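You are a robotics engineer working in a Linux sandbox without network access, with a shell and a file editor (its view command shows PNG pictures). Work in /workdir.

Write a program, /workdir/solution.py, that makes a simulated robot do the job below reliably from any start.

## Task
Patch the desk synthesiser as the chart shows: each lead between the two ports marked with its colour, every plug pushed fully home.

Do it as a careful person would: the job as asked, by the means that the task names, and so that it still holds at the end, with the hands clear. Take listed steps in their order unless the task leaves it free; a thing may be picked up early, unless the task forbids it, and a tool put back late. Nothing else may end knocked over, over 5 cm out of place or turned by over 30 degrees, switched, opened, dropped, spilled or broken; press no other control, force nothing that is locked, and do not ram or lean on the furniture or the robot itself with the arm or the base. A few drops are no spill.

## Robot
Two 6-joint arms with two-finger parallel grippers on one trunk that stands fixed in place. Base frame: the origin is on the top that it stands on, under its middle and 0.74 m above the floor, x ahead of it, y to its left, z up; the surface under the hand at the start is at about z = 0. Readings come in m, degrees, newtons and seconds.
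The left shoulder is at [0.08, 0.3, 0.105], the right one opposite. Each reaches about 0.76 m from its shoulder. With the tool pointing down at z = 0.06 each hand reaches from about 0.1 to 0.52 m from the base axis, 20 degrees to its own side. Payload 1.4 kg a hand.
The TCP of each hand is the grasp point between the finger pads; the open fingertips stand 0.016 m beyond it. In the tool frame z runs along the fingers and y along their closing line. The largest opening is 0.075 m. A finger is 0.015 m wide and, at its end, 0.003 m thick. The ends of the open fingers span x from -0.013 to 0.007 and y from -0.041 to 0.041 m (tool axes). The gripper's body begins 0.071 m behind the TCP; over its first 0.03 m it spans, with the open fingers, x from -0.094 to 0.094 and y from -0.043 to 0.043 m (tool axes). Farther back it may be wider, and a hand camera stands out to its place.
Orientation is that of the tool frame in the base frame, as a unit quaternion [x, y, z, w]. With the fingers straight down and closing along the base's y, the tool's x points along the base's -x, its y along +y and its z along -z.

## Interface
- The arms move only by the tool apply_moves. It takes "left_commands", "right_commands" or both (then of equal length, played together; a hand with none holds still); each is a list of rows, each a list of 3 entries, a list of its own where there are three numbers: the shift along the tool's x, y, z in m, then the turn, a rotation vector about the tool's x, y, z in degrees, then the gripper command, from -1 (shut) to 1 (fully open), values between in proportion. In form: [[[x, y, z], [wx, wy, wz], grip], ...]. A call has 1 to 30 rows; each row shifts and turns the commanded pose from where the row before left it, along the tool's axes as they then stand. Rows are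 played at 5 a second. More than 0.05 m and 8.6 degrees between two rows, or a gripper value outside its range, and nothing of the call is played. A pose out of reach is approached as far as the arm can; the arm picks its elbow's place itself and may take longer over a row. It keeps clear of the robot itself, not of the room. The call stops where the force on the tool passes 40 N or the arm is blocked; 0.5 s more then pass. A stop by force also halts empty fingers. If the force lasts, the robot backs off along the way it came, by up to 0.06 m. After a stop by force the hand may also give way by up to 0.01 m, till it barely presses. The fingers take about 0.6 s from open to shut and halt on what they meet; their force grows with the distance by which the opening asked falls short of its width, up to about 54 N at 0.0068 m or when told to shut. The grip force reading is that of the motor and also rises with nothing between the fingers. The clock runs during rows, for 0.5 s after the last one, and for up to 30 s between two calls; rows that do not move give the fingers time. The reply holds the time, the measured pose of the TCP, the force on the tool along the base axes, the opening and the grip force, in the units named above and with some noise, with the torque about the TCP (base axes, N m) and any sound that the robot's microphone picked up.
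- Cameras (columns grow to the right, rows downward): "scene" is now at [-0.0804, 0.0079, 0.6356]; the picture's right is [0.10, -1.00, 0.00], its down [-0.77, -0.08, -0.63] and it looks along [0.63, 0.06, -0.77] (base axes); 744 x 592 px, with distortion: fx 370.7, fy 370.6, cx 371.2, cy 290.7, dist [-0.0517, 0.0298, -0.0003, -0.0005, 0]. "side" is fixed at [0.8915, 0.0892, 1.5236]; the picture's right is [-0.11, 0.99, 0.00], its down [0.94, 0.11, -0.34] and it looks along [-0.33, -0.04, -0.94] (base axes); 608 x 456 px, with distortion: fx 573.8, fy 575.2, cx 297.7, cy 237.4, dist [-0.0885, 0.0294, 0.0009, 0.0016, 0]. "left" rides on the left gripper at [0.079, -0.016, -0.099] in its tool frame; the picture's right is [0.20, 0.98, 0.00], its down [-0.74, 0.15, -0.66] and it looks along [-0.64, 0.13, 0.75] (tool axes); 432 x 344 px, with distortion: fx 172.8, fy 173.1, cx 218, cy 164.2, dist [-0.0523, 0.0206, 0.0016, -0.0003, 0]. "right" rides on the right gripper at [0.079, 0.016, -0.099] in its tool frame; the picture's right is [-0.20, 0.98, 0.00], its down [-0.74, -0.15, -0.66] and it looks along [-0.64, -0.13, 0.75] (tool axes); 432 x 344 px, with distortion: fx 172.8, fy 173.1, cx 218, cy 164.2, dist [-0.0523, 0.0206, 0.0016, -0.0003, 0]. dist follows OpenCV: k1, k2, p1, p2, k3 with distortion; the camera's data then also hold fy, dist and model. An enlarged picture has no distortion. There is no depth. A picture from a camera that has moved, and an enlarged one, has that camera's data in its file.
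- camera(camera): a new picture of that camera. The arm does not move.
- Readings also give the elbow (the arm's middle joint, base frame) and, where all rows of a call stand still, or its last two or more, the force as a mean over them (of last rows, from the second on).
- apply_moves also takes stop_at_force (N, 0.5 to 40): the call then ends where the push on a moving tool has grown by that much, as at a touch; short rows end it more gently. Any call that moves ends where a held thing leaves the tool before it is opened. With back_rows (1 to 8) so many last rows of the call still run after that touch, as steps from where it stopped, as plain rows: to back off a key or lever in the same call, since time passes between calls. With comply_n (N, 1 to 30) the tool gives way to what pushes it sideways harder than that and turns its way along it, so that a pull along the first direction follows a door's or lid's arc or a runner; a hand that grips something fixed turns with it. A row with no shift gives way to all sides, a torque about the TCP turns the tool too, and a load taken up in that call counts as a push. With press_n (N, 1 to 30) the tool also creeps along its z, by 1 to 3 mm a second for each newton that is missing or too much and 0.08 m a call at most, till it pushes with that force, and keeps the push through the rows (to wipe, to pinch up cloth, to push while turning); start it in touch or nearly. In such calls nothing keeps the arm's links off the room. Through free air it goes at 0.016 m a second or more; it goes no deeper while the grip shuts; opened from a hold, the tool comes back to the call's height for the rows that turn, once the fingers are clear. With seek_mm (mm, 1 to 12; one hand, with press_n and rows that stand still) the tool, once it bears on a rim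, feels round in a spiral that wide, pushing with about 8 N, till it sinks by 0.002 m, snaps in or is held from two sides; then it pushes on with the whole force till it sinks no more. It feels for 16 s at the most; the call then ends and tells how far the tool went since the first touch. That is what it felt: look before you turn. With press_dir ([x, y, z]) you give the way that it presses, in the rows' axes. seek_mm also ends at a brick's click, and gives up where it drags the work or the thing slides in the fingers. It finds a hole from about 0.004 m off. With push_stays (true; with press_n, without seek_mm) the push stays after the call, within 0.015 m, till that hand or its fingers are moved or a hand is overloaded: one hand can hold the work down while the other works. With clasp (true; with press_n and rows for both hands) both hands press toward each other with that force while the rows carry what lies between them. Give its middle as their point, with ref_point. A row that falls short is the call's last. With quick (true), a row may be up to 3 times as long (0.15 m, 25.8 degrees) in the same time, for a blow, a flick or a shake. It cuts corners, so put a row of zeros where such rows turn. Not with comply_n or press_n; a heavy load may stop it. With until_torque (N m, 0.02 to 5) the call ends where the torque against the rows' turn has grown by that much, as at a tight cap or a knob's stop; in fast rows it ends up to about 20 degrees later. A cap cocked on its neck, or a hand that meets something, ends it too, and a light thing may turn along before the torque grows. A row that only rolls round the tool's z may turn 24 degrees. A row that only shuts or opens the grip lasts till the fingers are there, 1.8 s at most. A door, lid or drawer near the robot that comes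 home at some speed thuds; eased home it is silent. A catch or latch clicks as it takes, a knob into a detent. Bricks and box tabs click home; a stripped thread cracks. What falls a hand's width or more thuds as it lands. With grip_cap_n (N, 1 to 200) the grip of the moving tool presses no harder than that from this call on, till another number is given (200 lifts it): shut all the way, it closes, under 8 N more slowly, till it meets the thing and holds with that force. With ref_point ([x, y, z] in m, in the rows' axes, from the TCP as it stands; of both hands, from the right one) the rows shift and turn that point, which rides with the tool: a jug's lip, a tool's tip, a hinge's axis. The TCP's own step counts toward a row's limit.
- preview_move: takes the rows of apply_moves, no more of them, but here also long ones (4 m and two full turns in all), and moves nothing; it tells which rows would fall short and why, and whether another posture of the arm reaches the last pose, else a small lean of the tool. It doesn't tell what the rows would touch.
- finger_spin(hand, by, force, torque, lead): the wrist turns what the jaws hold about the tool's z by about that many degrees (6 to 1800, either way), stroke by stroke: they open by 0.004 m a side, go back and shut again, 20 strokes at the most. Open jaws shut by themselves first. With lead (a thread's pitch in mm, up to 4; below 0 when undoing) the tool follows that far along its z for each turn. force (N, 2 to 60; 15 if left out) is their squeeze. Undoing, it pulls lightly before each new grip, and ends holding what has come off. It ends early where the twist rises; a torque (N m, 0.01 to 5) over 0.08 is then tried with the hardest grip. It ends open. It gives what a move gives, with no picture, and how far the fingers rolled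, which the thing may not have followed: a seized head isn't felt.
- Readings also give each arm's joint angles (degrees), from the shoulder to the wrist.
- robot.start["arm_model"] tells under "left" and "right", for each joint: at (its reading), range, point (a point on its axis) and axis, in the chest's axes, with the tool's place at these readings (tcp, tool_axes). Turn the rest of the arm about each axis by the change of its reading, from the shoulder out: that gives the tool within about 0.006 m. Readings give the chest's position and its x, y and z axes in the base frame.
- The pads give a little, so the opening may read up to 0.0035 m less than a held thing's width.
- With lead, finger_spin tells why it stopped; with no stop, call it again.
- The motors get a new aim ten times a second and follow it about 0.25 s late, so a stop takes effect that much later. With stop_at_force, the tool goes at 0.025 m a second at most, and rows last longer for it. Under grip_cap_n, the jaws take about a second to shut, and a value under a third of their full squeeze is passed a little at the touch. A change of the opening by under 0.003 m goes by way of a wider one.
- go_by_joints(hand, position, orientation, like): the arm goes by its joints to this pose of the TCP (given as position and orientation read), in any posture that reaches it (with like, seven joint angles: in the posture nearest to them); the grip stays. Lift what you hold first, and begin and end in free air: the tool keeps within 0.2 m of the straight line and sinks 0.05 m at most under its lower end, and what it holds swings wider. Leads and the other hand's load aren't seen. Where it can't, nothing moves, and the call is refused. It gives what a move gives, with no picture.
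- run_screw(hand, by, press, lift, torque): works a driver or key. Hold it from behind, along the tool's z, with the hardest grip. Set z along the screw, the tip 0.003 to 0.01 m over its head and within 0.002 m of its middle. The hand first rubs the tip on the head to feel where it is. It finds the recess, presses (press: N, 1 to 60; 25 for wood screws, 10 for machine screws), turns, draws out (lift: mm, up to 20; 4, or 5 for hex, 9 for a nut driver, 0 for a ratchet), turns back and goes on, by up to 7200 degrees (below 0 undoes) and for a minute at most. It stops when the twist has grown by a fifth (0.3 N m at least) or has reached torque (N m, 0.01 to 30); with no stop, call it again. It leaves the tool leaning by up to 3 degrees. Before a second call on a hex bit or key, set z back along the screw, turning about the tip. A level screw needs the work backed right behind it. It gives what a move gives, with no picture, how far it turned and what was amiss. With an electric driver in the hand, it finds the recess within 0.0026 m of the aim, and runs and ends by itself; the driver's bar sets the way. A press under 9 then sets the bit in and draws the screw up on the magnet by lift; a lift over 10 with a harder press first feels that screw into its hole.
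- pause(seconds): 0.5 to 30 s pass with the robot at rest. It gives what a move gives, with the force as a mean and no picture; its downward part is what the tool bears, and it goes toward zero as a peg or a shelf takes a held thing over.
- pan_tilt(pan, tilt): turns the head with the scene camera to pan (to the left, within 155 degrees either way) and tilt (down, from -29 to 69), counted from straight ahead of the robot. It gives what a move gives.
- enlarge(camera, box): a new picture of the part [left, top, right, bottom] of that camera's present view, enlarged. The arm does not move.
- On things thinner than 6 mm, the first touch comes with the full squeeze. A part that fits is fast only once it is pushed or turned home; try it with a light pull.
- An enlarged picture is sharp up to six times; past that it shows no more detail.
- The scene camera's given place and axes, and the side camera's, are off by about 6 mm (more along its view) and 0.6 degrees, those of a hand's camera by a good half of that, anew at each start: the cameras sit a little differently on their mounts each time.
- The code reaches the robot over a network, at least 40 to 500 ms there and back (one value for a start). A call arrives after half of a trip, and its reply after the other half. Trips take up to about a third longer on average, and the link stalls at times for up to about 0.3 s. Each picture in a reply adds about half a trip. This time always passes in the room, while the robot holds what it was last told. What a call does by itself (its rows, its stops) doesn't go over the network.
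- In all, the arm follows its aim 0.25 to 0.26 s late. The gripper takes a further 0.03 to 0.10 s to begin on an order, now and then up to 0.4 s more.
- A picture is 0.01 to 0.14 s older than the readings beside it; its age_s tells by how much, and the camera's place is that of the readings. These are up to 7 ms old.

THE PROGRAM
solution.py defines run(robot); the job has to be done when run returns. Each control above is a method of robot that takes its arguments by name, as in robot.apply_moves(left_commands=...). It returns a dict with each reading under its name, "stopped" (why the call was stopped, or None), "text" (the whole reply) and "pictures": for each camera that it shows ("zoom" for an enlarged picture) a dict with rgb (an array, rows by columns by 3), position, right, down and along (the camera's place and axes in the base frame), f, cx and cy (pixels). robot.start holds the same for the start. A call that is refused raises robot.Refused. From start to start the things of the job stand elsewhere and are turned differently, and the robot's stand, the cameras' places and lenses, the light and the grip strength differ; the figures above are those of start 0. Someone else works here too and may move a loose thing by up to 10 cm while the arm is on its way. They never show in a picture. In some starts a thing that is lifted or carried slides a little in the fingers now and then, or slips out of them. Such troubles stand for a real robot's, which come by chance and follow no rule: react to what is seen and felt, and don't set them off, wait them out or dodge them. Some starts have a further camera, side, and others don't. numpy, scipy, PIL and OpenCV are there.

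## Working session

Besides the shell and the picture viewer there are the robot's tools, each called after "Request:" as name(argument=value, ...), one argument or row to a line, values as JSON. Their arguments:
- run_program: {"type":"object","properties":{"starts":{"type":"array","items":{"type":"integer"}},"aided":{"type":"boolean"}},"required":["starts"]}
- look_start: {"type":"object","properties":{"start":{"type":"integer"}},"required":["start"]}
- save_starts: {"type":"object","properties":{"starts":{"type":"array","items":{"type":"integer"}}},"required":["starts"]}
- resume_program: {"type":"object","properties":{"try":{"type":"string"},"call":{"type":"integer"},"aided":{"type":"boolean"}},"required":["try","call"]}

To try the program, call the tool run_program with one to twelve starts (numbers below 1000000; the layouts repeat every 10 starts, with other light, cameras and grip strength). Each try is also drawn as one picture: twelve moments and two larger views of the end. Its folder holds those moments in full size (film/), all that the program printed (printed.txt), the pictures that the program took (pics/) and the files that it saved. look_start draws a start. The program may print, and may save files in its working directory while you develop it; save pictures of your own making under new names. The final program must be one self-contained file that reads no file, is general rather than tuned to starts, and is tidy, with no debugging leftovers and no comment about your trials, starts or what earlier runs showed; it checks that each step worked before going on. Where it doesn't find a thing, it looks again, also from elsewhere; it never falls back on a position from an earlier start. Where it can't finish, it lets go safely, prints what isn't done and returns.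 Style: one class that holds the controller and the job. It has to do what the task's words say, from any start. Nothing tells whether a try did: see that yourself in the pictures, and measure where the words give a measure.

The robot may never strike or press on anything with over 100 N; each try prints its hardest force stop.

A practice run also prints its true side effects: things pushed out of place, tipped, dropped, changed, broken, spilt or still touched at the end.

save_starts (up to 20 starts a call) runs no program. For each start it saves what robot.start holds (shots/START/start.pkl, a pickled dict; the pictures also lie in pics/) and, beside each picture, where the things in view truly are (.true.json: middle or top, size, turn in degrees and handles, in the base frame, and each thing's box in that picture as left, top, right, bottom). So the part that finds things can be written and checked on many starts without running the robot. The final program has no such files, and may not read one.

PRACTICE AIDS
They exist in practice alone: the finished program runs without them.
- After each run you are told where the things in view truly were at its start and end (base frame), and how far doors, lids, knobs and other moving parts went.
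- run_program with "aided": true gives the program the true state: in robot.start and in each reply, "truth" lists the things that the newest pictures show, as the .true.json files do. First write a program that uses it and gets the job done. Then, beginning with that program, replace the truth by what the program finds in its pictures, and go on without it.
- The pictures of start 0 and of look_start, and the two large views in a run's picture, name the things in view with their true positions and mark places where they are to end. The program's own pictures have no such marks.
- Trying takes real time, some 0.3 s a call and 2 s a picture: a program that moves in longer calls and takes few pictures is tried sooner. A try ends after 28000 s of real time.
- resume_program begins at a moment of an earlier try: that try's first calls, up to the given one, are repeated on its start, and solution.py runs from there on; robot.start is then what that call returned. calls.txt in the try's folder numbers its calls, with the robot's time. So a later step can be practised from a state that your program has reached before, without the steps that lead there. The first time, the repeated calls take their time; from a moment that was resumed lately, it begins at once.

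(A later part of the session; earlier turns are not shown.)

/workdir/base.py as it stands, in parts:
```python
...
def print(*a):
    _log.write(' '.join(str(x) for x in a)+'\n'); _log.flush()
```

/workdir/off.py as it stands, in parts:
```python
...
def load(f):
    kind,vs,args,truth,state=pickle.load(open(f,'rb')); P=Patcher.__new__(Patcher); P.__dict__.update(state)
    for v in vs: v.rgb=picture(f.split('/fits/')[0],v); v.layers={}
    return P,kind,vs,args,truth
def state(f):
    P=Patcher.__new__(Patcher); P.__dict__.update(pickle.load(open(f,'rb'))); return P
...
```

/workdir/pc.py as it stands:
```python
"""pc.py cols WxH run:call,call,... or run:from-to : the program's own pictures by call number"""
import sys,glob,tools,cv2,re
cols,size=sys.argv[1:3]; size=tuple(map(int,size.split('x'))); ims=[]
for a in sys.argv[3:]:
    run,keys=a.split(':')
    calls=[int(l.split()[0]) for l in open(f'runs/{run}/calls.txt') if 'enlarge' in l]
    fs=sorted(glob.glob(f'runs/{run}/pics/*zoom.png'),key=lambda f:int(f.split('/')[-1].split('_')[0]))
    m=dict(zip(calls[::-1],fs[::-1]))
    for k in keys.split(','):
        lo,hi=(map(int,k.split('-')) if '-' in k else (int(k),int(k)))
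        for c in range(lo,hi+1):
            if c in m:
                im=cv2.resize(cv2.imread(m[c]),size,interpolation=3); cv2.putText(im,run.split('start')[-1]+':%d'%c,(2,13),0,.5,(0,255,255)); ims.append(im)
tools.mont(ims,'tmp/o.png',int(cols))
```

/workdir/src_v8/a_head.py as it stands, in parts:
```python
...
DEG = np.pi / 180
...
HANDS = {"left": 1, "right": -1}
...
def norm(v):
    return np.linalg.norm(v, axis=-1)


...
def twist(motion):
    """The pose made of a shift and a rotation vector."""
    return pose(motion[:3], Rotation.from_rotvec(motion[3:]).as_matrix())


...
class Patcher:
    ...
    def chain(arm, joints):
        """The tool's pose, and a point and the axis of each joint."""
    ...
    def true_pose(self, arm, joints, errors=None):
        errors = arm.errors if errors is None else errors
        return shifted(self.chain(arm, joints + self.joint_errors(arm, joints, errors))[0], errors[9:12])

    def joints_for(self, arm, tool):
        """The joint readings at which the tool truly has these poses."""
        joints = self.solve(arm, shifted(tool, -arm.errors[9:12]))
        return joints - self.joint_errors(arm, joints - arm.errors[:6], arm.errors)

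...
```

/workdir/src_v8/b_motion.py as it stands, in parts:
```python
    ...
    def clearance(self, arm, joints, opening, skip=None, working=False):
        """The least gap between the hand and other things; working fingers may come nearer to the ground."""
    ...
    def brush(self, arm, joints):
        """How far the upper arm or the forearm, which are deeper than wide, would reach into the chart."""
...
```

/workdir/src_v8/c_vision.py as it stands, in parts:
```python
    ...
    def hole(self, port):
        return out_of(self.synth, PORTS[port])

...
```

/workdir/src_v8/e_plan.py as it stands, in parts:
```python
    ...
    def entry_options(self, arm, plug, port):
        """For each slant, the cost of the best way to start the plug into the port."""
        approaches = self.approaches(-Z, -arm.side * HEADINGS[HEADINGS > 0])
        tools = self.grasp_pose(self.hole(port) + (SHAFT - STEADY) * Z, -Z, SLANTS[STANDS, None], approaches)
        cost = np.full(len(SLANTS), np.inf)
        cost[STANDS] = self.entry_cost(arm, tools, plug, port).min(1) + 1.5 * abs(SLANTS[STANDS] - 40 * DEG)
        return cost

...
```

```bash
cd /workdir; cat > k10.py <<'E'
from off import *
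import glob,sys
for d in ('036_start55','037_start65','037_start75','035_start35','035_start45'):
    P=state('runs/'+d+'/state_prep.pkl'); arm=P.arms['left']
    J,F=map(np.array,zip(*arm.sightings))
    C=P.true_pose(arm,J)@arm.mount@twist(arm.errors[12:])
    print(d,(arm.errors[:9]/DEG).round(1),arm.errors[9:12], 'synth',P.synth[:3,3],'chart',P.chart[:2,3])
    for j,c,f in zip(J,C,F):
        rv=Rotation.from_matrix(c[:3,:3]@f[:3,:3].T).as_rotvec()/DEG
        print('  ',(j/DEG).round(),(((c-f)@[0,0,.16,1])[:3]*1000).round(1),rv.round(1),f[:3,3].round(2),'clear %.3f brush %.3f'%(P.clearance(arm,j[None],0.004)[0],P.brush(arm,j[None])[0]))
E
OMP_NUM_THREADS=1 python3 k10.py; grep -h TEXT runs/037_start75/log.txt | head -3; sed -n 1,22p runs/037_start65/log.txt | grep -E "reg" | awk 'NR%2==0' | tr '\n' ' '
```

```text
036_start55 [-0.1  0.3 -1.8  5.8  0.6 -2.4  0.3 -0.   1.3] [-0.0036 -0.0033 -0.0113] synth [ 0.4349 -0.0839  0.055 ] chart [ 0.2548 -0.0362]
   [-16.  58.  40.  39. -78. -59.] [-0.3  0.  -0.8] [-0.1  0.  -0.3] [0.46 0.09 0.2 ] clear 0.041 brush 0.000
   [-19.   8. 117. -47. -58. -91.] [ 0.4 -0.2  0.1] [-0.3  0.   0. ] [0.27 0.09 0.24] clear 0.102 brush 0.000
   [-19.   2. 100.  28. -57.  96.] [-0.1  0.6  0.4] [-0.3 -0.  -0.1] [0.47 0.17 0.15] clear 0.106 brush 0.000
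   [-13.   6.  95.  68. -51. -88.] [0.7 0.1 0.2] [-0.   0.4 -0. ] [0.34 0.09 0.3 ] clear 0.084 brush 0.000
   [-12.  23.  71.  78. -43. -23.] [-1.3  0.4 -0.9] [0.1 0.2 0. ] [0.3  0.14 0.25] clear 0.068 brush 0.000
   [-16.  27.  84.  12. -59. -73.] [-0.6 -0.4 -0.6] [-0.3  0.1 -0.2] [0.38 0.07 0.23] clear 0.064 brush 0.000
   [-18.  48.  29.  77. -61. -23.] [ 2.5 -1.3 14.3] [-1.  -2.7 -0.1] [0.39 0.09 0.24] clear 0.121 brush 0.000
037_start65 [-0.3  0.1 -1.8  6.1  0.8 -2.6  0.3 -0.1  1.1] [ 0.0132 -0.0033 -0.0121] synth [ 0.4497 -0.0865  0.055 ] chart [ 0.2681 -0.0348]
   [-16.  58.  38.  40. -78. -59.] [-0.5  0.3 -0.9] [-0.   0.1 -0.2] [0.48 0.09 0.2 ] clear 0.045 brush 0.000
   [-16.  31.  80. -11. -71. 111.] [ 0.9 -0.5 -0. ] [-0.3 -0.   0.2] [0.64 0.11 0.21] clear 0.102 brush 0.000
   [-19.   8. 118. -47. -59. -91.] [0.8 0.1 0.5] [-0.4  0.2  0.2] [0.29 0.09 0.24] clear 0.104 brush 0.000
   [-14.   7.  95.  68. -51. -88.] [-0.4  0.2 -0.6] [ 0.1  0.2 -0.1] [0.35 0.09 0.29] clear 0.079 brush 0.000
   [-16.  27.  84.  13. -59. -73.] [-0.6 -0.1 -0. ] [-0.1  0.1 -0. ] [0.4  0.08 0.23] clear 0.063 brush 0.000
   [-18.  48.  29.  76. -61. -23.] [ 2.5 -1.1 16.6] [-1.1 -3.1 -0. ] [0.41 0.09 0.24] clear 0.122 brush 0.000
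   [-14.  33.  84. -22. -71. -97.] [-0.6  0.3 -0.5] [-0.2 -0.  -0. ] [0.42 0.1  0.24] clear 0.079 brush 0.000
037_start75 [ 0.5  0.4  1.3  5.1  1.5 -1.3  0.8 -3.9  1. ] [0.0205 0.008  0.0012] synth [ 0.4582 -0.0728  0.055 ] chart [ 0.2758 -0.0235]
   [ -1.  24. 108. -47. -69. -95.] [-0.1  0.1 -0.2] [-0.1  0.   0.4] [0.38 0.2  0.2 ] clear 0.110 brush 0.000
   [-18.  48.  30.  76. -61. -23.] [ 2.7 -0.2 10. ] [-0.5 -2.1 -0.7] [0.41 0.11 0.24] clear 0.119 brush 0.000
   [-14.   7.  94.  69. -51. -88.] [-0.4 -0.3 -0. ] [ 0.2  0.4 -0.1] [0.36 0.1  0.3 ] clear 0.083 brush 0.000
   [-16.  27.  84.  12. -58. -73.] [-1.1 -1.2 -1.1] [-0.   0.  -0.1] [0.4  0.09 0.23] clear 0.063 brush 0.000
   [-15.   3. 109. -17. -68. -58.] [-0.3  0.1  0.3] [ 0.2 -0.  -0. ] [0.3  0.14 0.22] clear 0.104 brush 0.000
   [ -8.  37.  50.  55. -69. -52.] [-1.1  0.6 -1.9] [ 0.1  0.2 -0.1] [0.44 0.15 0.29] clear 0.140 brush 0.000
   [ -4.  15. 104.   8. -52. -98.] [2.2 0.7 0.6] [ 0.2 -0.1  0.3] [0.42 0.16 0.25] clear 0.076 brush 0.000
035_start35 [-0.6  0.8  0.4  4.8  1.4 -2.2  0.2 -2.5  1.8] [ 0.0276  0.0064 -0.0013] synth [ 0.4605 -0.0791  0.055 ] chart [ 0.2724 -0.0286]
   [-13.  33.  84. -22. -71. -97.] [-0.8  0.1 -0.9] [-0.3 -0.1  0.1] [0.44 0.12 0.25] clear 0.082 brush 0.000
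   [-18.  47.  32.  75. -62. -24.] [ 0.4 -0.1  1.7] [ 0.  -0.7 -0.4] [0.42 0.1  0.25] clear 0.116 brush 0.000
   [-14.   7.  95.  68. -51. -88.] [-0.4 -0.3 -0.4] [ 0.1  0.4 -0. ] [0.37 0.1  0.29] clear 0.079 brush 0.000
   [-14.   3. 109. -18. -69. -58.] [-0.   0.6 -0.8] [0.2 0.3 0. ] [0.31 0.14 0.23] clear 0.113 brush 0.000
   [-12.  41.  45.  48. -57. -74.] [-0.4 -0.1 -1.8] [ 0.1  0.1 -0.1] [0.49 0.09 0.3 ] clear 0.127 brush 0.000
   [-10.  28.  74.  28. -52. -91.] [ 0.6 -0.1  1.4] [ 0.1 -0.3  0.1] [0.48 0.1  0.28] clear 0.098 brush 0.000
   [-19.   8. 118. -48. -58. -91.] [ 0.7 -0.   1.1] [-0.2  0.1  0.4] [0.3  0.1  0.24] clear 0.114 brush 0.000
035_start45 [-0.4  1.1 -0.7  4.9  0.1 -1.9 -1.1  0.9  0.4] [ 0.0179  0.0041 -0.0016] synth [ 0.4512 -0.0816  0.055 ] chart [ 0.2541 -0.0362]
   [-16.  58.  40.  38. -78. -60.] [ 0.7 -0.3 -0.9] [-0.6 -0.3  0. ] [0.48 0.09 0.2 ] clear 0.043 brush 0.000
   [-19.   8. 118. -48. -59. -91.] [ 0.4  0.  -0.4] [0.  0.4 0.2] [0.28 0.1  0.24] clear 0.122 brush 0.000
   [-14.   8.  95.  69. -52. -88.] [-0.1  0.2 -0. ] [ 0.1  0.4 -0.2] [0.36 0.1  0.29] clear 0.083 brush 0.000
   [-16.  27.  84.  12. -59. -73.] [-0.5 -0.6 -0.1] [-0.3 -0.1 -0.2] [0.4  0.08 0.23] clear 0.061 brush 0.000
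   [ -8.  38.  49.  56. -69. -52.] [-0.1  0.1  0.4] [-0.4 -0.1  0.1] [0.44 0.14 0.3 ] clear 0.146 brush 0.000
   [-13.  35.  83. -21. -71. -97.] [-0.5 -0.1  1. ] [ 0.1 -0.2 -0.1] [0.43 0.11 0.24] clear 0.074 brush 0.000
   [ -15.   34.   72.   35.  -48. -102.] [0.2 0.3 0. ] [ 0.   0.  -0.1] [0.5  0.06 0.25] clear 0.035 brush 0.000
      TEXT 149 ['heard: snap']
      TEXT 226 ['heard: snap']
      TEXT 418 ['heard: snap', 'stopped in row 1 (left hand): the arm was blocked; the commanded pose is now the measured one']
      reg 8 29 [12.3 -5.8 -8.9]       reg 10 28 [ 0.5 -0.8  0.4]       reg 12 29 [ 5.3 -5.2 -4.9]       reg 14 35 [-3.7  3.2  2. ]       reg 16 32 [ 1.6 -0.3  0.2]       reg 18 15 [ -4.6   1.7 -15.8] 
```

```bash
cd /workdir; python3 pc.py 5 320x255 037_start75:8-20 037_start65:8-20
```

```text
(no output)
```

View /workdir/tmp/o.png

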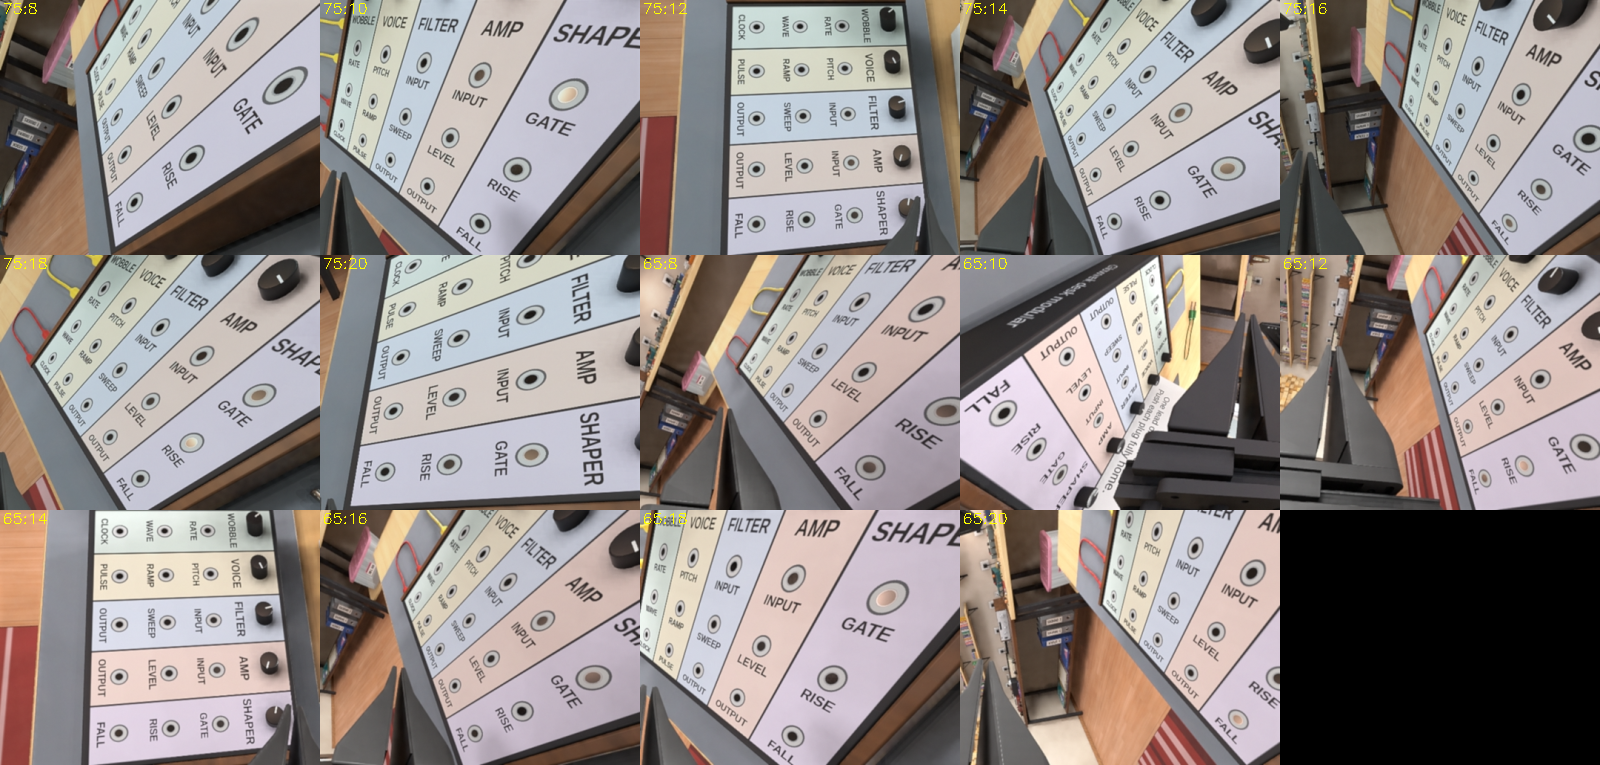

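```bash
cd /workdir; cat > k10.py <<'E'
from off import *
import glob,sys
for d in ('036_start55','037_start65','037_start75'):
    P=state('runs/'+d+'/state_prep.pkl'); arm=P.arms['left']
    J,F=map(np.array,zip(*arm.sightings))
    js=[json.load(open(f)) for f in sorted(glob.glob('runs/'+d+'/pics/0[01]?_zoom.json'))]
    pos=np.array([j['position'] for j in js])
    for j in J:
        c=P.chain(arm,j)[0]@arm.mount
        k=norm(pos-c[:3,3]).argmin()
        print(d,(j/DEG).round(),k,((c[:3,3]-pos[k])*1000).round(1),js[k].get('age_s'))
print(js[k].keys())
E
OMP_NUM_THREADS=1 python3 k10.py; sed -n 7,12p runs/037_start75/calls.txt | cut -c1-200; python3 -c "
import pickle;s=pickle.load(open('shots/0/start.pkl','rb'));print(s['arm_model']['left']['range'],s['arm_model']['left']['at'])"
```

```text
036_start55 [-16.  58.  40.  39. -78. -59.] 2 [ 0.5  1.9 -0.2] 0.044
036_start55 [-19.   8. 117. -47. -58. -91.] 3 [ 0.8  0.8 -0.3] 0.042
036_start55 [-19.   2. 100.  28. -57.  96.] 4 [-0.2 -0.3 -0.2] 0.035
036_start55 [-13.   6.  95.  68. -51. -88.] 5 [ 1.4  1.4 -0.1] 0.017
036_start55 [-12.  23.  71.  78. -43. -23.] 3 [47.4 54.5 -0.2] 0.042
036_start55 [-16.  27.  84.  12. -59. -73.] 5 [ 47.2 -17.7 -70.2] 0.017
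036_start55 [-18.  48.  29.  77. -61. -23.] 2 [-57.9   2.3  50. ] 0.044
037_start65 [-16.  58.  38.  40. -78. -59.] 2 [ 0.3  1.9 -1.9] 0.079
037_start65 [-16.  31.  80. -11. -71. 111.] 3 [ 0.2  1.  -0. ] 0.085
037_start65 [-19.   8. 118. -47. -59. -91.] 4 [ 0.2  0.9 -1.4] 0.077
037_start65 [-14.   7.  95.  68. -51. -88.] 5 [-1.2 -0.6 -0.5] 0.093
037_start65 [-16.  27.  84.  13. -59. -73.] 5 [ 43.3 -15.5 -68.3] 0.093
037_start65 [-18.  48.  29.  76. -61. -23.] 2 [-58.9   4.6  47. ] 0.079
037_start65 [-14.  33.  84. -22. -71. -97.] 2 [-64.8  19.3  46.2] 0.079
037_start75 [ -1.  24. 108. -47. -69. -95.] 2 [-0.4  1.5 -0.3] 0.065
037_start75 [-18.  48.  30.  76. -61. -23.] 3 [0.6 0.8 1.2] 0.083
037_start75 [-14.   7.  94.  69. -51. -88.] 4 [-0.1 -0.2  1. ] 0.094
037_start75 [-16.  27.  84.  12. -58. -73.] 5 [0.2 0.9 0.4] 0.076
037_start75 [-15.   3. 109. -17. -68. -58.] 6 [-0.6  0.5 -0.1] 0.077
037_start75 [ -8.  37.  50.  55. -69. -52.] 3 [21.9 50.8 45.1] 0.083
037_start75 [ -4.  15. 104.   8. -52. -98.] 3 [-5.6 58.1  8.6] 0.083
dict_keys(['position', 'right', 'down', 'along', 'f', 'cx', 'cy', 'age_s'])
7 10.3 s apply_moves
8 10.3 s enlarge
9 13.2 s apply_moves
10 13.3 s enlarge
11 17.1 s apply_moves
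12 17.2 s enlarge
[[-148.0, 173.0], [-88.0, 118.0], [0.0, 0.0], [2.0, 175.0], [-88.0, 88.0], [2.0, 178.0], [-118.0, 118.0]] [0.4, 25.24, 0.0, 76.05, 79.7, 89.9, 0.59]
```

```bash
cd /workdir; cat > k11.py <<'E'
from off import *
import glob,sys
D={}
for d in sorted(glob.glob('runs/03[567]_start*')):
    P=state(d+'/state_prep.pkl')
    extra={h:{} for h in HANDS}
    for f in sorted(glob.glob(d+'/fits/*_fit_*.pkl')):
        kind,vs,args,truth,st=pickle.load(open(f,'rb'))
        v=vs[0]
        if v.camera in HANDS and hasattr(v,'f0') and len(vs)==2 and norm((st['synth']-P.synth)[:3,3])<0.02:
            arm,tool,_=[h for h in v.hands if h[0].hand==v.camera][0]
            j=P.joints_for(arm,tool)
            for _ in range(4): j=j+P.joints_for(arm,tool)-P.joints_for(arm,P.true_pose(arm,j))
            extra[v.camera][v.n]=(j,v.frame)
    for h,arm in P.arms.items(): D[d[5:],h]=(arm,list(extra[h].values()))
pickle.dump(D,open('tmp/cal.pkl','wb'))
print({k:len(v[1]) for k,v in D.items() if k[0][-1]=='5'})
E
OMP_NUM_THREADS=1 python3 k11.py; cat > k12.py <<'E'
from off import *
D=pickle.load(open('tmp/cal.pkl','rb')); P=state('runs/037_start65/state_prep.pkl')
for (d,h),(arm,ex) in sorted(D.items(),key=lambda k:(k[0][1],k[0][0][-1])):
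    if h=='left': print(d[-2:],h[0],(arm.errors[:9]/DEG).round(1),(arm.errors[9:15]*1000).round(0),(arm.errors[15:]/DEG).round(1))
E
python3 k12.py
```

```text
{('035_start35', 'left'): 13, ('035_start35', 'right'): 17, ('035_start45', 'left'): 18, ('035_start45', 'right'): 15, ('036_start55', 'left'): 16, ('036_start55', 'right'): 14, ('037_start65', 'left'): 4, ('037_start65', 'right'): 6, ('037_start75', 'left'): 0, ('037_start75', 'right'): 18}
30 l [-0.8 -0.8  0.3 -0.3  2.2  3.9  0.7  1.8 -1.2] [15.  2.  0. -2. -2. -6.] [ 0.  -0.1  0.2]
40 l [ 0.3 -1.8  0.6 -0.3  2.1  3.8  2.4  1.2  0.8] [-8.  1. -1.  2.  1.  3.] [ 0.2 -0.   0. ]
50 l [ 0.3 -1.4 -0.6 -0.4  1.9  3.9  2.3  3.8  1.1] [  5. -14.  -0.   1.  -1.   4.] [0.2 0.3 0.4]
60 l [-0.2 -1.5  0.1 -0.6  2.1  3.8  1.7  3.2  0.8] [  3. -11.  -1.  -2.  -1.   3.] [ 0.3 -0.   0.2]
31 l [-0.1  0.1 -1.2  2.  -0.8 -4.2  0.6  2.9  1.5] [14. -0. -1. -0. -0.  1.] [-0.   0.3  0.1]
41 l [ 0.5  0.5 -0.9  1.8 -0.7 -3.5  0.3  2.4  1.4] [ 6. -0.  1. -4.  2.  3.] [-0.2  0.   0.1]
51 l [ 0.3  0.3 -0.4  2.  -0.8 -3.9  0.4  1.1  1.8] [10.  3.  1.  0. -1. -3.] [ 0.1  0.1 -0.1]
61 l [-0.  -0.3 -0.4  2.2 -0.7 -3.7  1.4  0.7 -0. ] [-0. 13. -1.  4. -2.  2.] [ 0.   0.1 -0.2]
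71 l [-0.1  0.4 -0.8  2.  -0.9 -3.8  0.4  1.9  1.9] [ 1.  2.  0. -4. -2. -1.] [0.  0.3 0.3]
32 l [ 0.5 -0.6 -0.2  0.8 -1.7  0.   0.7  3.1  0.5] [-4.  4. -0. -0. -1. -1.] [-0.1  0.3  0.2]
52 l [-0.  -1.3  0.3  0.4 -1.8 -0.2  1.4  2.9  0.5] [ 4. -5. -2. -3. -1.  2.] [-0.1  0.2  0.3]
62 l [ 0.5 -0.8 -0.1  0.5 -1.7 -0.3  0.6  4.   0.2] [-0. -3. -1.  1.  1.  3.] [0.4 0.5 0.4]
33 l [ 0.8 -0.2 -0.4  2.3 -0.1 -1.8  0.5  2.4  0.8] [ 2.  6. -1. -1. -1. -4.] [0.3 0.4 0.3]
53 l [ 1.  -0.6  0.2  2.4 -0.1 -1.3  1.1  1.2  1. ] [ 6.  1. -1.  2.  1. -6.] [ 0.   0.  -0.1]
63 l [ 0.4 -0.4  0.1  2.3 -0.1 -1.1  0.7  1.4  1.6] [ 4.  3. -1. -4. -3.  3.] [-0.3 -0.   0.1]
34 l [-0.7 -0.8  0.5 -0.4  1.5  1.5  1.4 -0.6  1.2] [-9. -4. -0.  4.  2. -2.] [-0.1  0.2  0.1]
54 l [-0.3 -0.6 -0.2 -0.3  1.6  2.   1.2  0.8  1.9] [ 8. -3. -1.  1.  2. -7.] [-0.   0.   0.1]
64 l [-1.2 -0.5  0.  -0.3  1.4  1.8  1.   0.1  1.3] [ 2.  7. -0.  1.  4.  3.] [-0.3  0.1  0.1]
35 l [-0.6  0.8  0.4  4.8  1.4 -2.2  0.2 -2.5  1.8] [28.  6. -1. -2. -1. -2.] [ 0.6 -0.3 -0.2]
45 l [-0.4  1.1 -0.7  4.9  0.1 -1.9 -1.1  0.9  0.4] [18.  4. -2. -1. -2. -1.] [-0.3  0.1  0. ]
55 l [-0.1  0.3 -1.8  5.8  0.6 -2.4  0.3 -0.   1.3] [ -4.  -3. -11.  -0.  -6.  -2.] [0.1 0.2 0.1]
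65 l [-0.3  0.1 -1.8  6.1  0.8 -2.6  0.3 -0.1  1.1] [ 13.  -3. -12.   0.   1.   1.] [0.2 0.2 0.1]
75 l [ 0.5  0.4  1.3  5.1  1.5 -1.3  0.8 -3.9  1. ] [21.  8.  1.  2. -3. -2.] [ 1.  -0.2 -0.3]
36 l [ 0.9 -0.6 -0.6 -3.2 -0.5 -0.3  1.7  1.6  0.8] [-14.  -8.   2.   2.  -2.   2.] [-0.1 -0.1 -0.2]
56 l [ 0.6 -1.1 -0.4 -3.  -0.6 -0.5  2.5  0.8  1.1] [-8. -6.  1. -1.  0. -3.] [0.1 0.1 0.2]
66 l [ 0.2 -0.9 -0.2 -3.2 -0.5 -0.6  1.6  0.5  1. ] [-4. -5. -0. -2. -2.  0.] [0.2 0.  0.1]
37 l [-0.2 -0.5 -0.   2.3  2.   0.   0.8  1.5  1.1] [20. -9. -2. -0. -1. -2.] [-0.   0.2  0.2]
57 l [ 0.4 -0.5 -0.3  2.4  2.1 -0.4  1.   2.3  1.9] [ 9. -9. -1. -2. -1.  2.] [-0.   0.1  0.2]
67 l [-0.2 -0.4 -0.5  2.5  2.   0.   0.9  2.4  1.4] [-4. -7. -1. -0. -3.  2.] [ 0.1 -0.1 -0.1]
38 l [-0.4 -1.1 -0.  -0.3  1.9 -1.4  1.7  2.3  1.1] [-3. -6. -0.  2. -1.  4.] [ 0.1  0.2 -0. ]
58 l [-0.6 -0.8  0.2 -0.3  2.  -1.4  1.1  1.7  0.1] [ 2.  2.  0. -3. -1. -3.] [-0.1  0.1  0.2]
68 l [-1.3 -0.7  0.  -0.3  2.  -1.6  1.1  2.3  0.8] [ 5.  3.  2.  1.  1. -6.] [-0.1 -0.  -0.1]
78 l [-0.9 -0.9  0.3 -0.   2.  -1.4  1.5  1.5 -1.4] [17.  7.  1.  1.  2.  6.] [-0.2  0.1 -0. ]
59 l [-0.3 -0.3 -0.1  1.   0.6  3.8  0.5  1.   0.2] [ 1. -2. -1.  1.  1.  1.] [0.2 0.1 0.1]
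59 l [-0.2 -0.6 -0.1  1.   0.6  3.8  1.2  1.5  0.4] [ 2. -2. -1.  1.  0.  1.] [0.1 0.1 0.2]
69 l [-0.3 -0.4 -0.3  0.9  0.5  3.6  1.   1.1  2.3] [ 9. -1. -0.  2. -2.  1.] [-0.  -0.2 -0.1]
```

```bash
cd /workdir; cat > k12.py <<'E'
from off import *
import sys
D=pickle.load(open('tmp/cal.pkl','rb')); P=state('runs/037_start65/state_prep.pkl')
probes = np.array([[0, 0, 0.04, 1], [0.06, 0, 0.16, 1], [-0.06, 0, 0.16, 1], [0, -0.08, 0.16, 1]]).T
for d in ('036_start55','035_start35','035_start45'):
    arm,ex=D[d,'left']; print(arm.base, D[d,'right'][0].base)
    J,F=map(np.array,zip(*(arm.sightings+ex[::2])))
    spread = np.repeat([4 * DEG, 0.02, 0.02, 0.003, 0.005, 0.4 * DEG], [9, 2, 1, 2, 1, 3])
    def cams(e): return P.true_pose(arm,J,e*spread)@arm.mount@twist((e*spread)[12:])
    e=least_squares(lambda e:np.r_[((cams(e)-F)@probes)[:,:3].ravel()/0.0007,e],np.zeros(18),loss='soft_l1',f_scale=2).x
    C=cams(e); e=e*spread
    print(d,(e[:9]/DEG).round(1),e[9:])
    for j,c,f in zip(J,C,F):
        rv=Rotation.from_matrix(c[:3,:3]@f[:3,:3].T).as_rotvec()/DEG
        T=f@np.linalg.inv(arm.mount); T0=P.chain(arm,j)[0]
        rv0=Rotation.from_matrix(T[:3,:3]@T0[:3,:3].T).as_rotvec()/DEG
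        print('  ',(j/DEG).round(),(((c-f)@[0,0,.16,1])[:3]*1000).round(1),rv.round(1),'raw',((T-T0)[:3,3]*1000).round(),rv0.round(1),'%.1f'%norm(rv0))
E
python3 k12.py
```

```text
[0.0599 0.2999 0.1051] [ 0.0599 -0.3001  0.1051]
036_start55 [ 0.1 -0.1 -1.6  5.3  0.7 -2.2  0.5  1.5  3.7] [-0.0026 -0.004  -0.009   0.0004 -0.0061 -0.0012  0.0061  0.0037  0.0026]
   [-16.  58.  40.  39. -78. -59.] [ 0.4 -0.1 -0.3] [-0.3 -0.2 -0.3] raw [-11.  -6.  -6.] [2.3 6.7 0.8] 7.1
   [-19.   8. 117. -47. -58. -91.] [ 0.5 -0.4  0.1] [-0.3 -0.1  0. ] raw [ -1.  -9. -13.] [1.5 6.8 0.2] 7.0
   [-19.   2. 100.  28. -57.  96.] [0.4 0.3 0.5] [ 0.  -0.2  0.1] raw [ -6.  -0. -25.] [1.8 6.4 1.7] 6.8
   [-13.   6.  95.  68. -51. -88.] [ 0.  -0.2  0.3] [-0.3  0.1  0. ] raw [-11.  -7.  -6.] [1.7 5.9 1.4] 6.3
   [-12.  23.  71.  78. -43. -23.] [-0.8  0.7 -1. ] [-0.   0.  -0.1] raw [-20.  -5.  -3.] [1.8 5.9 1.6] 6.4
   [-16.  27.  84.  12. -59. -73.] [-0.7 -0.2 -0.9] [-0.3  0.  -0.3] raw [ -9.  -7. -11.] [1.6 6.7 1.2] 6.9
   [-18.  48.  29.  77. -61. -23.] [ 4.  -1.2 14.5] [-1.  -2.8 -0.2] raw [-22.  -2. -22.] [3.4 9.1 1.3] 9.8
   [-29.  27.  64.  53. -43.  51.] [-0.5 -0.  -0.1] [-0.3 -0.1  0. ] raw [-16.   7. -21.] [3.4 5.5 2. ] 6.8
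   [-24.  23.  67.  65. -38.  61.] [0.1 0.8 0.4] [-0.1 -0.3  0.1] raw [-19.   6. -19.] [2.9 5.6 2. ] 6.6
   [-31.  10.  94.  29. -44.  39.] [-0.  -0.  -0.2] [-0.2  0.1  0. ] raw [-14.   4. -23.] [3.1 5.6 1.9] 6.7
   [-31.  11.  96.  24. -44.  38.] [ 0.4 -0.6  0.4] [-0.1 -0.1  0.2] raw [-14.   5. -24.] [3.1 5.7 1.7] 6.7
   [-31.  10.  94.  29. -43.  40.] [-0.1 -0.2 -0.6] [-0.1  0.1  0.2] raw [-14.   5. -23.] [3.1 5.5 1.8] 6.6
   [-42.  24.  65.  53. -24.  33.] [0.1 1.1 0.5] [-0.3  0.   0.3] raw [-15.  10. -22.] [3.9 4.5 2. ] 6.3
   [-38.  22.  76.  29. -26.  24.] [-1.4 -1.   0.2] [-0.4  0.2 -0. ] raw [-12.   7. -26.] [3.5 5.1 2.1] 6.5
   [-18.  28.  64.  56. -47.  57.] [ 0.1  0.3 -0.5] [ 0.  -0.1 -0. ] raw [-18.   3. -20.] [2.2 6.  2. ] 6.7
[0.0599 0.2999 0.1051] [ 0.0599 -0.3001  0.1051]
035_start35 [-0.5 -0.5  0.5  5.2  0.7 -2.5  1.8 -3.5  3.7] [ 0.0283  0.0045 -0.0066 -0.0023  0.0003 -0.0006  0.0029 -0.0048 -0.0027]
   [-13.  33.  84. -22. -71. -97.] [-0.2 -0.2 -1.8] [-0.2 -0.1 -0.2] raw [31.  1. -7.] [0.9 7.5 0.5] 7.5
   [-18.  47.  32.  75. -62. -24.] [ 1.9 -1.2  3.4] [-0.5 -0.8 -0.2] raw [14.  4. -9.] [2.6 7.7 0.9] 8.2
   [-14.   7.  95.  68. -51. -88.] [-0.7 -0.6 -0.1] [-0.3  0.1  0. ] raw [21.  5. -7.] [2.3 6.  1.3] 6.6
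   [-14.   3. 109. -18. -69. -58.] [-0.1  0.4  0.2] [-0.  -0.  -0.1] raw [25.  2. -8.] [0.7 7.1 0.2] 7.1
   [-12.  41.  45.  48. -57. -74.] [-0.6 -0.1 -1.4] [-0.1  0.1 -0.1] raw [ 23.   2. -10.] [0.9 6.8 1.2] 7.0
   [-10.  28.  74.  28. -52. -91.] [ 0.1 -0.2  1.6] [-0.1 -0.3 -0.1] raw [ 24.   2. -14.] [0.4 7.1 1.3] 7.2
   [-19.   8. 118. -48. -58. -91.] [ 1.  -0.3  0.4] [-0.2 -0.1  0.2] raw [ 30.   2. -11.] [ 0.9  7.1 -0.3] 7.2
   [-24.  21.  72.  54. -42.  52.] [-0.1  0.4 -0.7] [ 0.1 -0.   0.1] raw [  7.   9. -12.] [2.4 6.3 1.1] 6.9
   [-33.  30.  56.  61. -31.  46.] [ 0.   0.7 -0.2] [-0.  -0.1  0.2] raw [  7.  12. -13.] [3.2 5.8 1.2] 6.7
   [-23.   6.  96.  34. -50.  45.] [-0.   0.4 -0.2] [-0.1 -0.   0.1] raw [ 10.   8. -14.] [2.4 6.5 0.8] 7.0
   [-45.  33.  61.  40. -33.  34.] [-0.2 -0.9  0.9] [-0.1  0.   0.1] raw [ 11.  15. -18.] [4.2 5.2 1.1] 6.8
   [-23.   5.  99.  27. -53.  42.] [-0.4  0.9  0.1] [-0.8 -0.   0.1] raw [ 11.   7. -15.] [3.1 6.6 0.7] 7.3
   [-42.  26.  67.  47. -29.  36.] [-0.3 -0.8 -0.4] [-0.1  0.   0.2] raw [ 10.  15. -15.] [3.8 5.3 1.2] 6.6
   [-26.   7.  95.  38. -39.  43.] [1.2 1.5 0.4] [ 0.1 -0.2  0.4] raw [  8.   8. -14.] [2.3 6.3 0.8] 6.8
[0.0599 0.3001 0.1049] [ 0.0599 -0.2999  0.1049]
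035_start45 [-0.4  1.1 -1.3  4.6  0.5 -2.  -0.9  2.6  3.7] [ 0.0172  0.004  -0.0012 -0.0011 -0.0008 -0.0018  0.0024  0.0038  0.0039]
   [-16.  58.  40.  38. -78. -60.] [ 0.6 -0.6 -1.4] [-0.5 -0.4 -0.3] raw [10.  2. -3.] [2.6 7.  0.2] 7.5
   [-19.   8. 118. -48. -59. -91.] [ 0.5 -0.   0.2] [0.1 0.4 0.1] raw [ 18.   1. -12.] [ 1.5  6.5 -0.4] 6.7
   [-14.   8.  95.  69. -52. -88.] [0.3 0.3 0.3] [-0.1  0.1 -0.3] raw [ 9.  3. -4.] [1.9 6.2 1. ] 6.6
   [-16.  27.  84.  12. -59. -73.] [-0.6 -0.6 -0.4] [-0.1 -0.  -0.4] raw [11.  2. -9.] [1.7 6.9 0.7] 7.1
   [ -8.  38.  49.  56. -69. -52.] [-0.2  0.1 -0. ] [-0.1 -0.1 -0.3] raw [ 9.  1. -5.] [1.3 7.  0.4] 7.1
   [-13.  35.  83. -21. -71. -97.] [-0.4 -0.4  1.2] [ 0.1 -0.2 -0.2] raw [ 17.   1. -10.] [1.2 7.2 0.1] 7.3
   [ -15.   34.   72.   35.  -48. -102.] [0.  0.4 0. ] [-0.1 -0.  -0.2] raw [  9.   2. -11.] [1.4 6.6 0.9] 6.8
   [-23.  20.  75.  51. -42.  52.] [-0.2 -0.4 -0. ] [-0.2 -0.  -0.1] raw [ -0.  10. -13.] [2.6 5.9 1.4] 6.6
   [-34.  31.  54.  62. -30.  45.] [-0.1  0.3  0. ] [-0.3 -0.   0. ] raw [ -1.  13. -13.] [3.5 5.1 1.5] 6.4
   [-23.   6.  96.  34. -48.  46.] [-0.3 -0.5 -0.4] [-0.1  0.2 -0.1] raw [  2.   9. -15.] [2.4 6.1 1.2] 6.7
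   [-46.  36.  49.  53. -29.  35.] [0.3 0.6 1.6] [-0.5  0.1  0.2] raw [  2.  15. -18.] [4.6 4.5 1.3] 6.5
   [-31.  10.  93.  25. -44.  36.] [0.9 0.3 0.1] [-0.1  0.2  0.1] raw [  2.  10. -18.] [3.1 5.8 1.1] 6.6
   [-23.   6.  97.  33. -49.  46.] [-0.6 -0.8 -0.3] [ 0.1  0.3 -0.2] raw [  2.   9. -15.] [2.3 6.  1.4] 6.5
   [-43.  28.  57.  57. -25.  36.] [0.1 0.4 0.5] [-0.5  0.1  0.1] raw [  1.  15. -15.] [4.4 4.5 1.5] 6.4
   [-18.  31.  63.  54. -54.  59.] [ 0.4  0.6 -0.4] [-0.1 -0.1 -0.1] raw [ -0.   7. -13.] [2.2 6.3 1.2] 6.8
   [-25.   9.  88.  47. -41.  49.] [-0.3 -0.3 -0.2] [-0.   0.1 -0.1] raw [  0.  11. -13.] [2.6 5.8 1.4] 6.5
```

```bash
cd /workdir; cat > k13.py <<'E'
from off import *
import sys
D=pickle.load(open('tmp/cal.pkl','rb')); P=state('runs/037_start65/state_prep.pkl')
probes = np.array([[0, 0, 0.04, 1], [0.06, 0, 0.16, 1], [-0.06, 0, 0.16, 1], [0, -0.08, 0.16, 1]]).T
old=np.repeat([2 * DEG, 0.009, 0.002, 0.003, 0.005, 0.4 * DEG], [9, 2, 1, 2, 1, 3])
def sp(a,b,c,z): return np.repeat([a*DEG,b*DEG,c*DEG,0.012,z,0.003,0.004,0.3*DEG],[3,3,3,2,1,2,1,3])
m=np.r_[np.zeros(6),np.array([1.1,1.8,1.1])*DEG,np.zeros(9)]
V={'old':(old,0*m),'z5':(sp(2,2,2,.005),0*m),'b':(sp(.8,3,.8,.002),m),'c':(sp(.8,3,.5,.004),m),'d':(sp(1,3,.4,.002),m)}
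R={k:[] for k in V}
for (d,h),(arm,ex) in D.items():
    if len(ex)<4: continue
    S=[s for s in arm.sightings if not (s[0][2]<34*DEG and d[-1]=='5')]
    J,F=map(np.array,zip(*S)); J2,F2=map(np.array,zip(*ex))
    for k,(spread,mean) in V.items():
        def cams(e,J): e=e*spread+mean; return P.true_pose(arm,J,e)@arm.mount@twist(e[12:])
        e=least_squares(lambda e:np.r_[((cams(e,J)-F)@probes)[:,:3].ravel()/0.0007,e],np.zeros(18),loss='soft_l1',f_scale=2).x
        R[k].append(np.median(norm(((cams(e,J2)-F2)@[0,0,.125,1])[:,:3]))*1000)
    if d[-1]=='5' or R['old'][-1]>2.3: print(d,h,{k:round(float(v[-1]),1) for k,v in R.items()})
print({k:(np.mean(v).round(2),np.max(v).round(1)) for k,v in R.items()})
E
OMP_NUM_THREADS=1 python3 k13.py
```

```text
035_start35 left {'old': 2.8, 'z5': 2.4, 'b': 2.2, 'c': 2.0, 'd': 1.9}
035_start35 right {'old': 1.0, 'z5': 1.0, 'b': 1.0, 'c': 0.9, 'd': 0.9}
035_start45 left {'old': 1.4, 'z5': 1.4, 'b': 1.4, 'c': 1.3, 'd': 1.5}
035_start45 right {'old': 1.9, 'z5': 1.9, 'b': 1.9, 'c': 1.9, 'd': 1.9}
036_start55 left {'old': 1.3, 'z5': 1.3, 'b': 1.0, 'c': 1.0, 'd': 0.8}
036_start55 right {'old': 1.0, 'z5': 1.1, 'b': 1.0, 'c': 1.0, 'd': 1.0}
037_start65 left {'old': 1.2, 'z5': 1.2, 'b': 1.3, 'c': 1.3, 'd': 1.3}
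037_start65 right {'old': 0.8, 'z5': 0.9, 'b': 0.8, 'c': 0.8, 'd': 0.7}
037_start75 right {'old': 1.3, 'z5': 1.3, 'b': 1.2, 'c': 1.1, 'd': 1.1}
{'old': (np.float64(1.26), np.float64(2.8)), 'z5': (np.float64(1.26), np.float64(2.4)), 'b': (np.float64(1.21), np.float64(2.2)), 'c': (np.float64(1.19), np.float64(2.0)), 'd': (np.float64(1.18), np.float64(2.0))}
```

```bash
cd /workdir; cat > k14.py <<'E'
from off import *
for s in (60,71,62,63,64,75,66,67,78,59):
    fs=sorted(glob.glob(f'runs/037_start{s}/state_[0-9]*.pkl'),key=lambda f:int(f.split('_')[-1][:-4]))
    P=state(f'runs/037_start{s}/state_prep.pkl')
    for c in P.wanted:
        for p,port in zip([p for p in P.plugs if p.colour==c],P.wanted[c]): p.port=p.goal=port; p.point=P.hole(port); p.axis=-Z
    out=[]
    for p in P.plugs:
        keep=[(q,q.port,q.point) for q in (p,p.mate)]
        for q,_,_ in keep: q.port=q.point=None
        cs=[P.entry_options(a,p,p.goal).min() for a in P.arms.values()]
        out.append('%d:%s'%(p.goal,'/'.join('-' if np.isinf(c) else '%.0f'%c for c in cs)))
        for q,a,b in keep: q.port,q.point=a,b
    print(s,' '.join(out))
E
OMP_NUM_THREADS=1 python3 k14.py; cat ed.py fake.py | head -120
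```

```text
60 5:8/2 6:3/3 2:-/1 12:1/- 8:6/5 9:2/6 3:4/1 1:-/1 10:2/7 13:1/- 14:1/- 7:4/4
71 5:6/2 6:3/- 2:9/1 12:1/- 8:5/- 9:2/- 1:4/1 3:3/1 10:2/- 13:1/- 7:4/- 14:1/-
62 5:-/2 6:3/3 2:-/1 12:1/9 8:6/5 9:2/3 3:7/1 1:-/1 10:2/5 13:1/10 7:5/4 14:1/-
63 5:6/2 6:3/3 2:9/1 12:1/- 8:5/6 9:2/- 3:3/1 1:7/1 10:2/- 13:1/- 7:4/4 14:1/-
64 5:-/2 6:3/3 2:-/1 12:1/- 8:7/4 9:2/3 3:6/1 1:-/1 10:2/5 13:1/8 14:1/- 7:6/4
75 5:-/2 6:3/2 2:-/1 12:1/- 8:7/4 9:2/4 3:8/1 1:-/1 10:2/7 13:1/- 7:5/3 14:1/-
66 5:-/2 6:4/3 2:-/1 12:1/7 9:2/3 8:-/5 1:-/1 3:-/1 10:2/5 13:1/8 14:1/8 7:-/4
67 5:-/2 6:3/3 2:-/1 12:1/- 8:6/5 9:2/4 3:5/1 1:-/1 10:2/6 13:1/- 7:4/4 14:1/-
78 5:-/2 6:4/3 2:-/1 12:1/6 8:-/4 9:2/3 3:-/1 1:-/1 10:2/5 13:1/8 14:1/8 7:-/4
59 5:7/2 6:3/3 2:-/1 12:1/- 8:5/4 9:2/4 3:4/1 1:-/1 10:2/6 13:1/- 7:4/4 14:1/-
import re,glob
def rep(old,new,n=1):
    hits=[f for f in sorted(glob.glob('/workdir/src/[a-z]_*.py')) if old in open(f).read()]
    assert hits,('missing',old[:70])
    assert n==0 or sum(open(f).read().count(old) for f in hits)==n,('count',old[:70])
    for f in hits:
        s=open(f).read(); open(f,'w').write(s.replace(old,new))
def meth(name,new):
    """replace a whole method"""
    for f in sorted(glob.glob('/workdir/src/[a-z]_*.py')):
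        s=open(f).read()
        m=re.search(r'(    @staticmethod\n)?    def '+name+r'\(.*?(?=^    (def|@|#) ?|^def |\Z)',s,re.S|re.M)
        if m and (m.start()==0 or s[m.start()-1]=='\n'):
            open(f,'w').write(s[:m.start()]+(new.strip('\n')+'\n\n' if new.strip() else '')+s[m.end():]); return
    raise Exception('no '+name)
"""my own stand-in robot on the rough cable model; sight is replaced by the model's state"""
from cab import *
import sys,traceback
class Refused(Exception): pass
class Bot:
    Refused=Refused
    def __init__(s,P): s.P=P; s.t=0; s.n=0; s.T={h:P.read_pose(a) for h,a in P.arms.items()}; s.open={'left':.03,'right':.03}; s.ims=[]; s.worst={}; s.film=0; s.last=0
    def world(s,leads):
        s.W=World(s.P,leads); s.W.open=s.open
        for h in s.T: s.W.place(h,s.T[h])
    def read(s,text=''):
        r=dict(time=s.t,stopped=None,text=text)
        for h,T in s.T.items():
            r[h+'_position']=T[:3,3]; r[h+'_orientation']=Rotation.from_matrix(T[:3,:3]).as_quat(); r[h+'_gripper_width']=s.open[h]-.0013*(h in s.W.held)
        return r
    def shot(s,label): s.ims.append(s.W.draw(430,label+' %.0f'%s.t,yr=s.yr))
    def pause(s,seconds): s.W.wait(seconds); s.t+=seconds; return s.read()
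    def apply_moves(s,**k):
        h=next(x for x in HANDS if x+'_commands' in k); W=s.W; s.n+=1; P=s.P; arm=P.arms[h]
        for sh,rv,g in k[h+'_commands']:
            assert norm(sh)<=.05 and norm(rv)<=8.6,(sh,rv)
            s.T[h]=s.T[h]@twist(np.r_[sh,np.array(rv)*DEG]); want=(g+1)*.0375
            if h in W.held and want>.015:
                n=W.held.pop(h)[0]; F=W.frame(n)
                if not (F[2,0]<-.95 and F[2,3]<PANEL_Z+SHAFT-.003): W.fix(n,False)
            if h not in W.held:
                if want<.014<s.open[h]:
                    for n in [c+e for c in W.names for e in '01']:
                        F=W.frame(n); d=into(s.T[h],F[:3,3]-.014*F[:3,0])-PINCH
                        if norm(d*[1,.4,1])<.008:
                            W.grab(h,shifted(s.T[h],d[1]*s.T[h][:3,1]),n); want=.014
                s.open[h]=want
            W.move(h,s.T[h],.2); s.t+=.2
            q=P.solve(arm,s.T[h]); P.reading=s.read()
            for key,v in (('limit',min((q-JOINT_LOW).min(),(JOINT_HIGH-q).min())/DEG),('gap',1000*P.clearance(arm,q,s.open[h],arm.held,True)),('hands',1000*s.apart()),('brush',-1000*P.brush(arm,q)),('pull',-s.pull())):
                s.worst[key]=min(s.worst.get(key,999),round(float(v),1))
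            if s.film and s.t-s.last>s.film: s.last=s.t; s.shot('')
        W.wait(.8); s.t+=.8
        snap=h in W.held and W.frame(W.held[h][0])[2,0]<-.95 and W.frame(W.held[h][0])[2,3]<PANEL_Z+.0008
        return s.read('snap'*bool(snap))
    def pull(s):
        mujoco.mj_rnePostConstraint(s.W.m,s.W.d); return max(norm(s.W.d.body(n+'s10').cfrc_int[3:]) for n in s.W.names)
    def apart(s):
        P=s.P; B=[]
        for h,a in P.arms.items():
            b=P.hand_balls(a,s.open[h],False); L=P.chain(a,P.solve(a,s.T[h]))[1]
            B.append(np.r_[np.c_[out_of(s.T[h],b[:,:3]),b[:,3]],np.c_[np.r_[np.linspace(L[2],L[3],8),np.linspace(L[3],L[4],3)],np.full(11,.04)]])
        return (cdist(B[0][:,:3],B[1][:,:3])-B[0][:,3:]-B[1][:,3]).min()
class Sim(Patcher):
    def true_fit(s,colour,near):
        F=min((s.robot.W.frame(colour[0]+e) for e in '01'),key=lambda F:norm(F[:3,3]-near))
        return SimpleNamespace(point=F[:3,3],axis=F[:3,0],drift=0*X,score=.7*(norm(F[:3,3]-near)<.06))
    def look(s,camera,*a): s.robot.pause(.5); return SimpleNamespace(frame=s.camera_frame(camera))
    def register(s,*a): return 20
    def track_panel(s): pass
    def refit(s,views,plug): return s.true_fit(plug.colour,plug.point)
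    def spot_hanging(s,views,plug): return s.true_fit(plug.colour,plug.point)
    def seek_hanging(s,views,plug,spot,kink):
        f=s.true_fit(plug.colour,spot); plug.point,plug.axis=f.point,f.axis; print('    seek',(1000*(f.point-spot)).round()); return True
    def survey(s,loose):
        colour=loose[0].colour
        Fs=[s.robot.W.frame(colour[0]+e) for e in '01' if not s.robot.W.d.eq_active[s.robot.W.m.equality('w'+colour[0]+e).id]]
        for p,F in zip([p for p in s.plugs if p.colour==colour and p.port is None],Fs): p.point,p.axis=F[:3,3],F[:3,0]
    def sight_held(s,arm,hole=None):
        if arm.hand not in s.robot.W.held: raise Setback('not in the fingers')
        G=s.robot.W.held[arm.hand][1]; arm.grasp.point,arm.grasp.axis,arm.grasp.shown=G[:3,3],G[:3,0],True; return hole
    def gauge(s,plug): return s.true_fit(plug.colour,plug.point).point[2]-PANEL_Z,.6
    def bear(s,arm,goal,force): s.play(arm,[s.joints_for(arm,shifted(goal,-np.sign(force)*.0004*Z))],.005,2*DEG)
    def note(s,setback):
        print('SETBACK',setback); s.robot.shot('setback'); s.fails-=1
        if s.fails<0: raise RuntimeError
def watch(name,pic=True):
    f=getattr(Sim,name)
    def g(s,*a,**k):
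        r=f(s,*a,**k); b=s.robot; arm=a[0] if a and hasattr(a[0],'hand') else getattr(r,'arm',None)
        if s.loud or b.worst.get('pull',0)<-1 or b.worst.get('hands',99)<10 or b.worst.get('brush',0)<-6 or b.worst.get('limit',9)<-1:
            print('  %-7s'%name,arm and arm.hand[0],a[1] if name=='enter' else '','t%.0f'%b.t,arm and arm.held and 'slant %.0f'%(s.slant(arm)/DEG),arm and (s.joints(arm)/DEG).round().astype(int),' '.join('%s %.1f'%x for x in b.worst.items()))
        b.worst={}
        if pic: b.shot(name)
        return r
    setattr(Sim,name,g)
def make(f='runs/018_start3/state_19.pkl',loud=True):
    P=state(f); P.__class__=Sim; P.loud=loud; P.fails=1
    for a in P.arms.values(): a.errors[:]=0; a.held=None; a.grip=0.; put(P,a,np.array([0,-12,82,70,0,0])*DEG)
    for p in P.plugs: p.port=p.goal=p.point=None; p.home=False; p.pushes=0
    P.robot=Bot(P); P.robot.yr=(.45,-.45); return P
def mat_leads(P):
    return {c:(out_of(P.synth,np.array([x,y,-.039])),-np.sign(y)*P.synth[:3,1],np.sign(y)) for c,x,y in (('r',.042,-.208),('y',-.078,-.208),('b',.042,.208),('o',-.078,.208))}
if __name__=='__main__':
    for n in ('take','lift','hang','catch','hover','enter','push','hand_over','let_go','regrip'): watch(n,n not in('take','push','lift'))
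    P=make(); c=sys.argv[1]; P.robot.world({c[0]:mat_leads(P)[c[0]]}); t0=time.time()
    try: P.patch(c)
    except Exception: traceback.print_exc()
    print(time.time()-t0); sheet(P.robot.ims,4)
```

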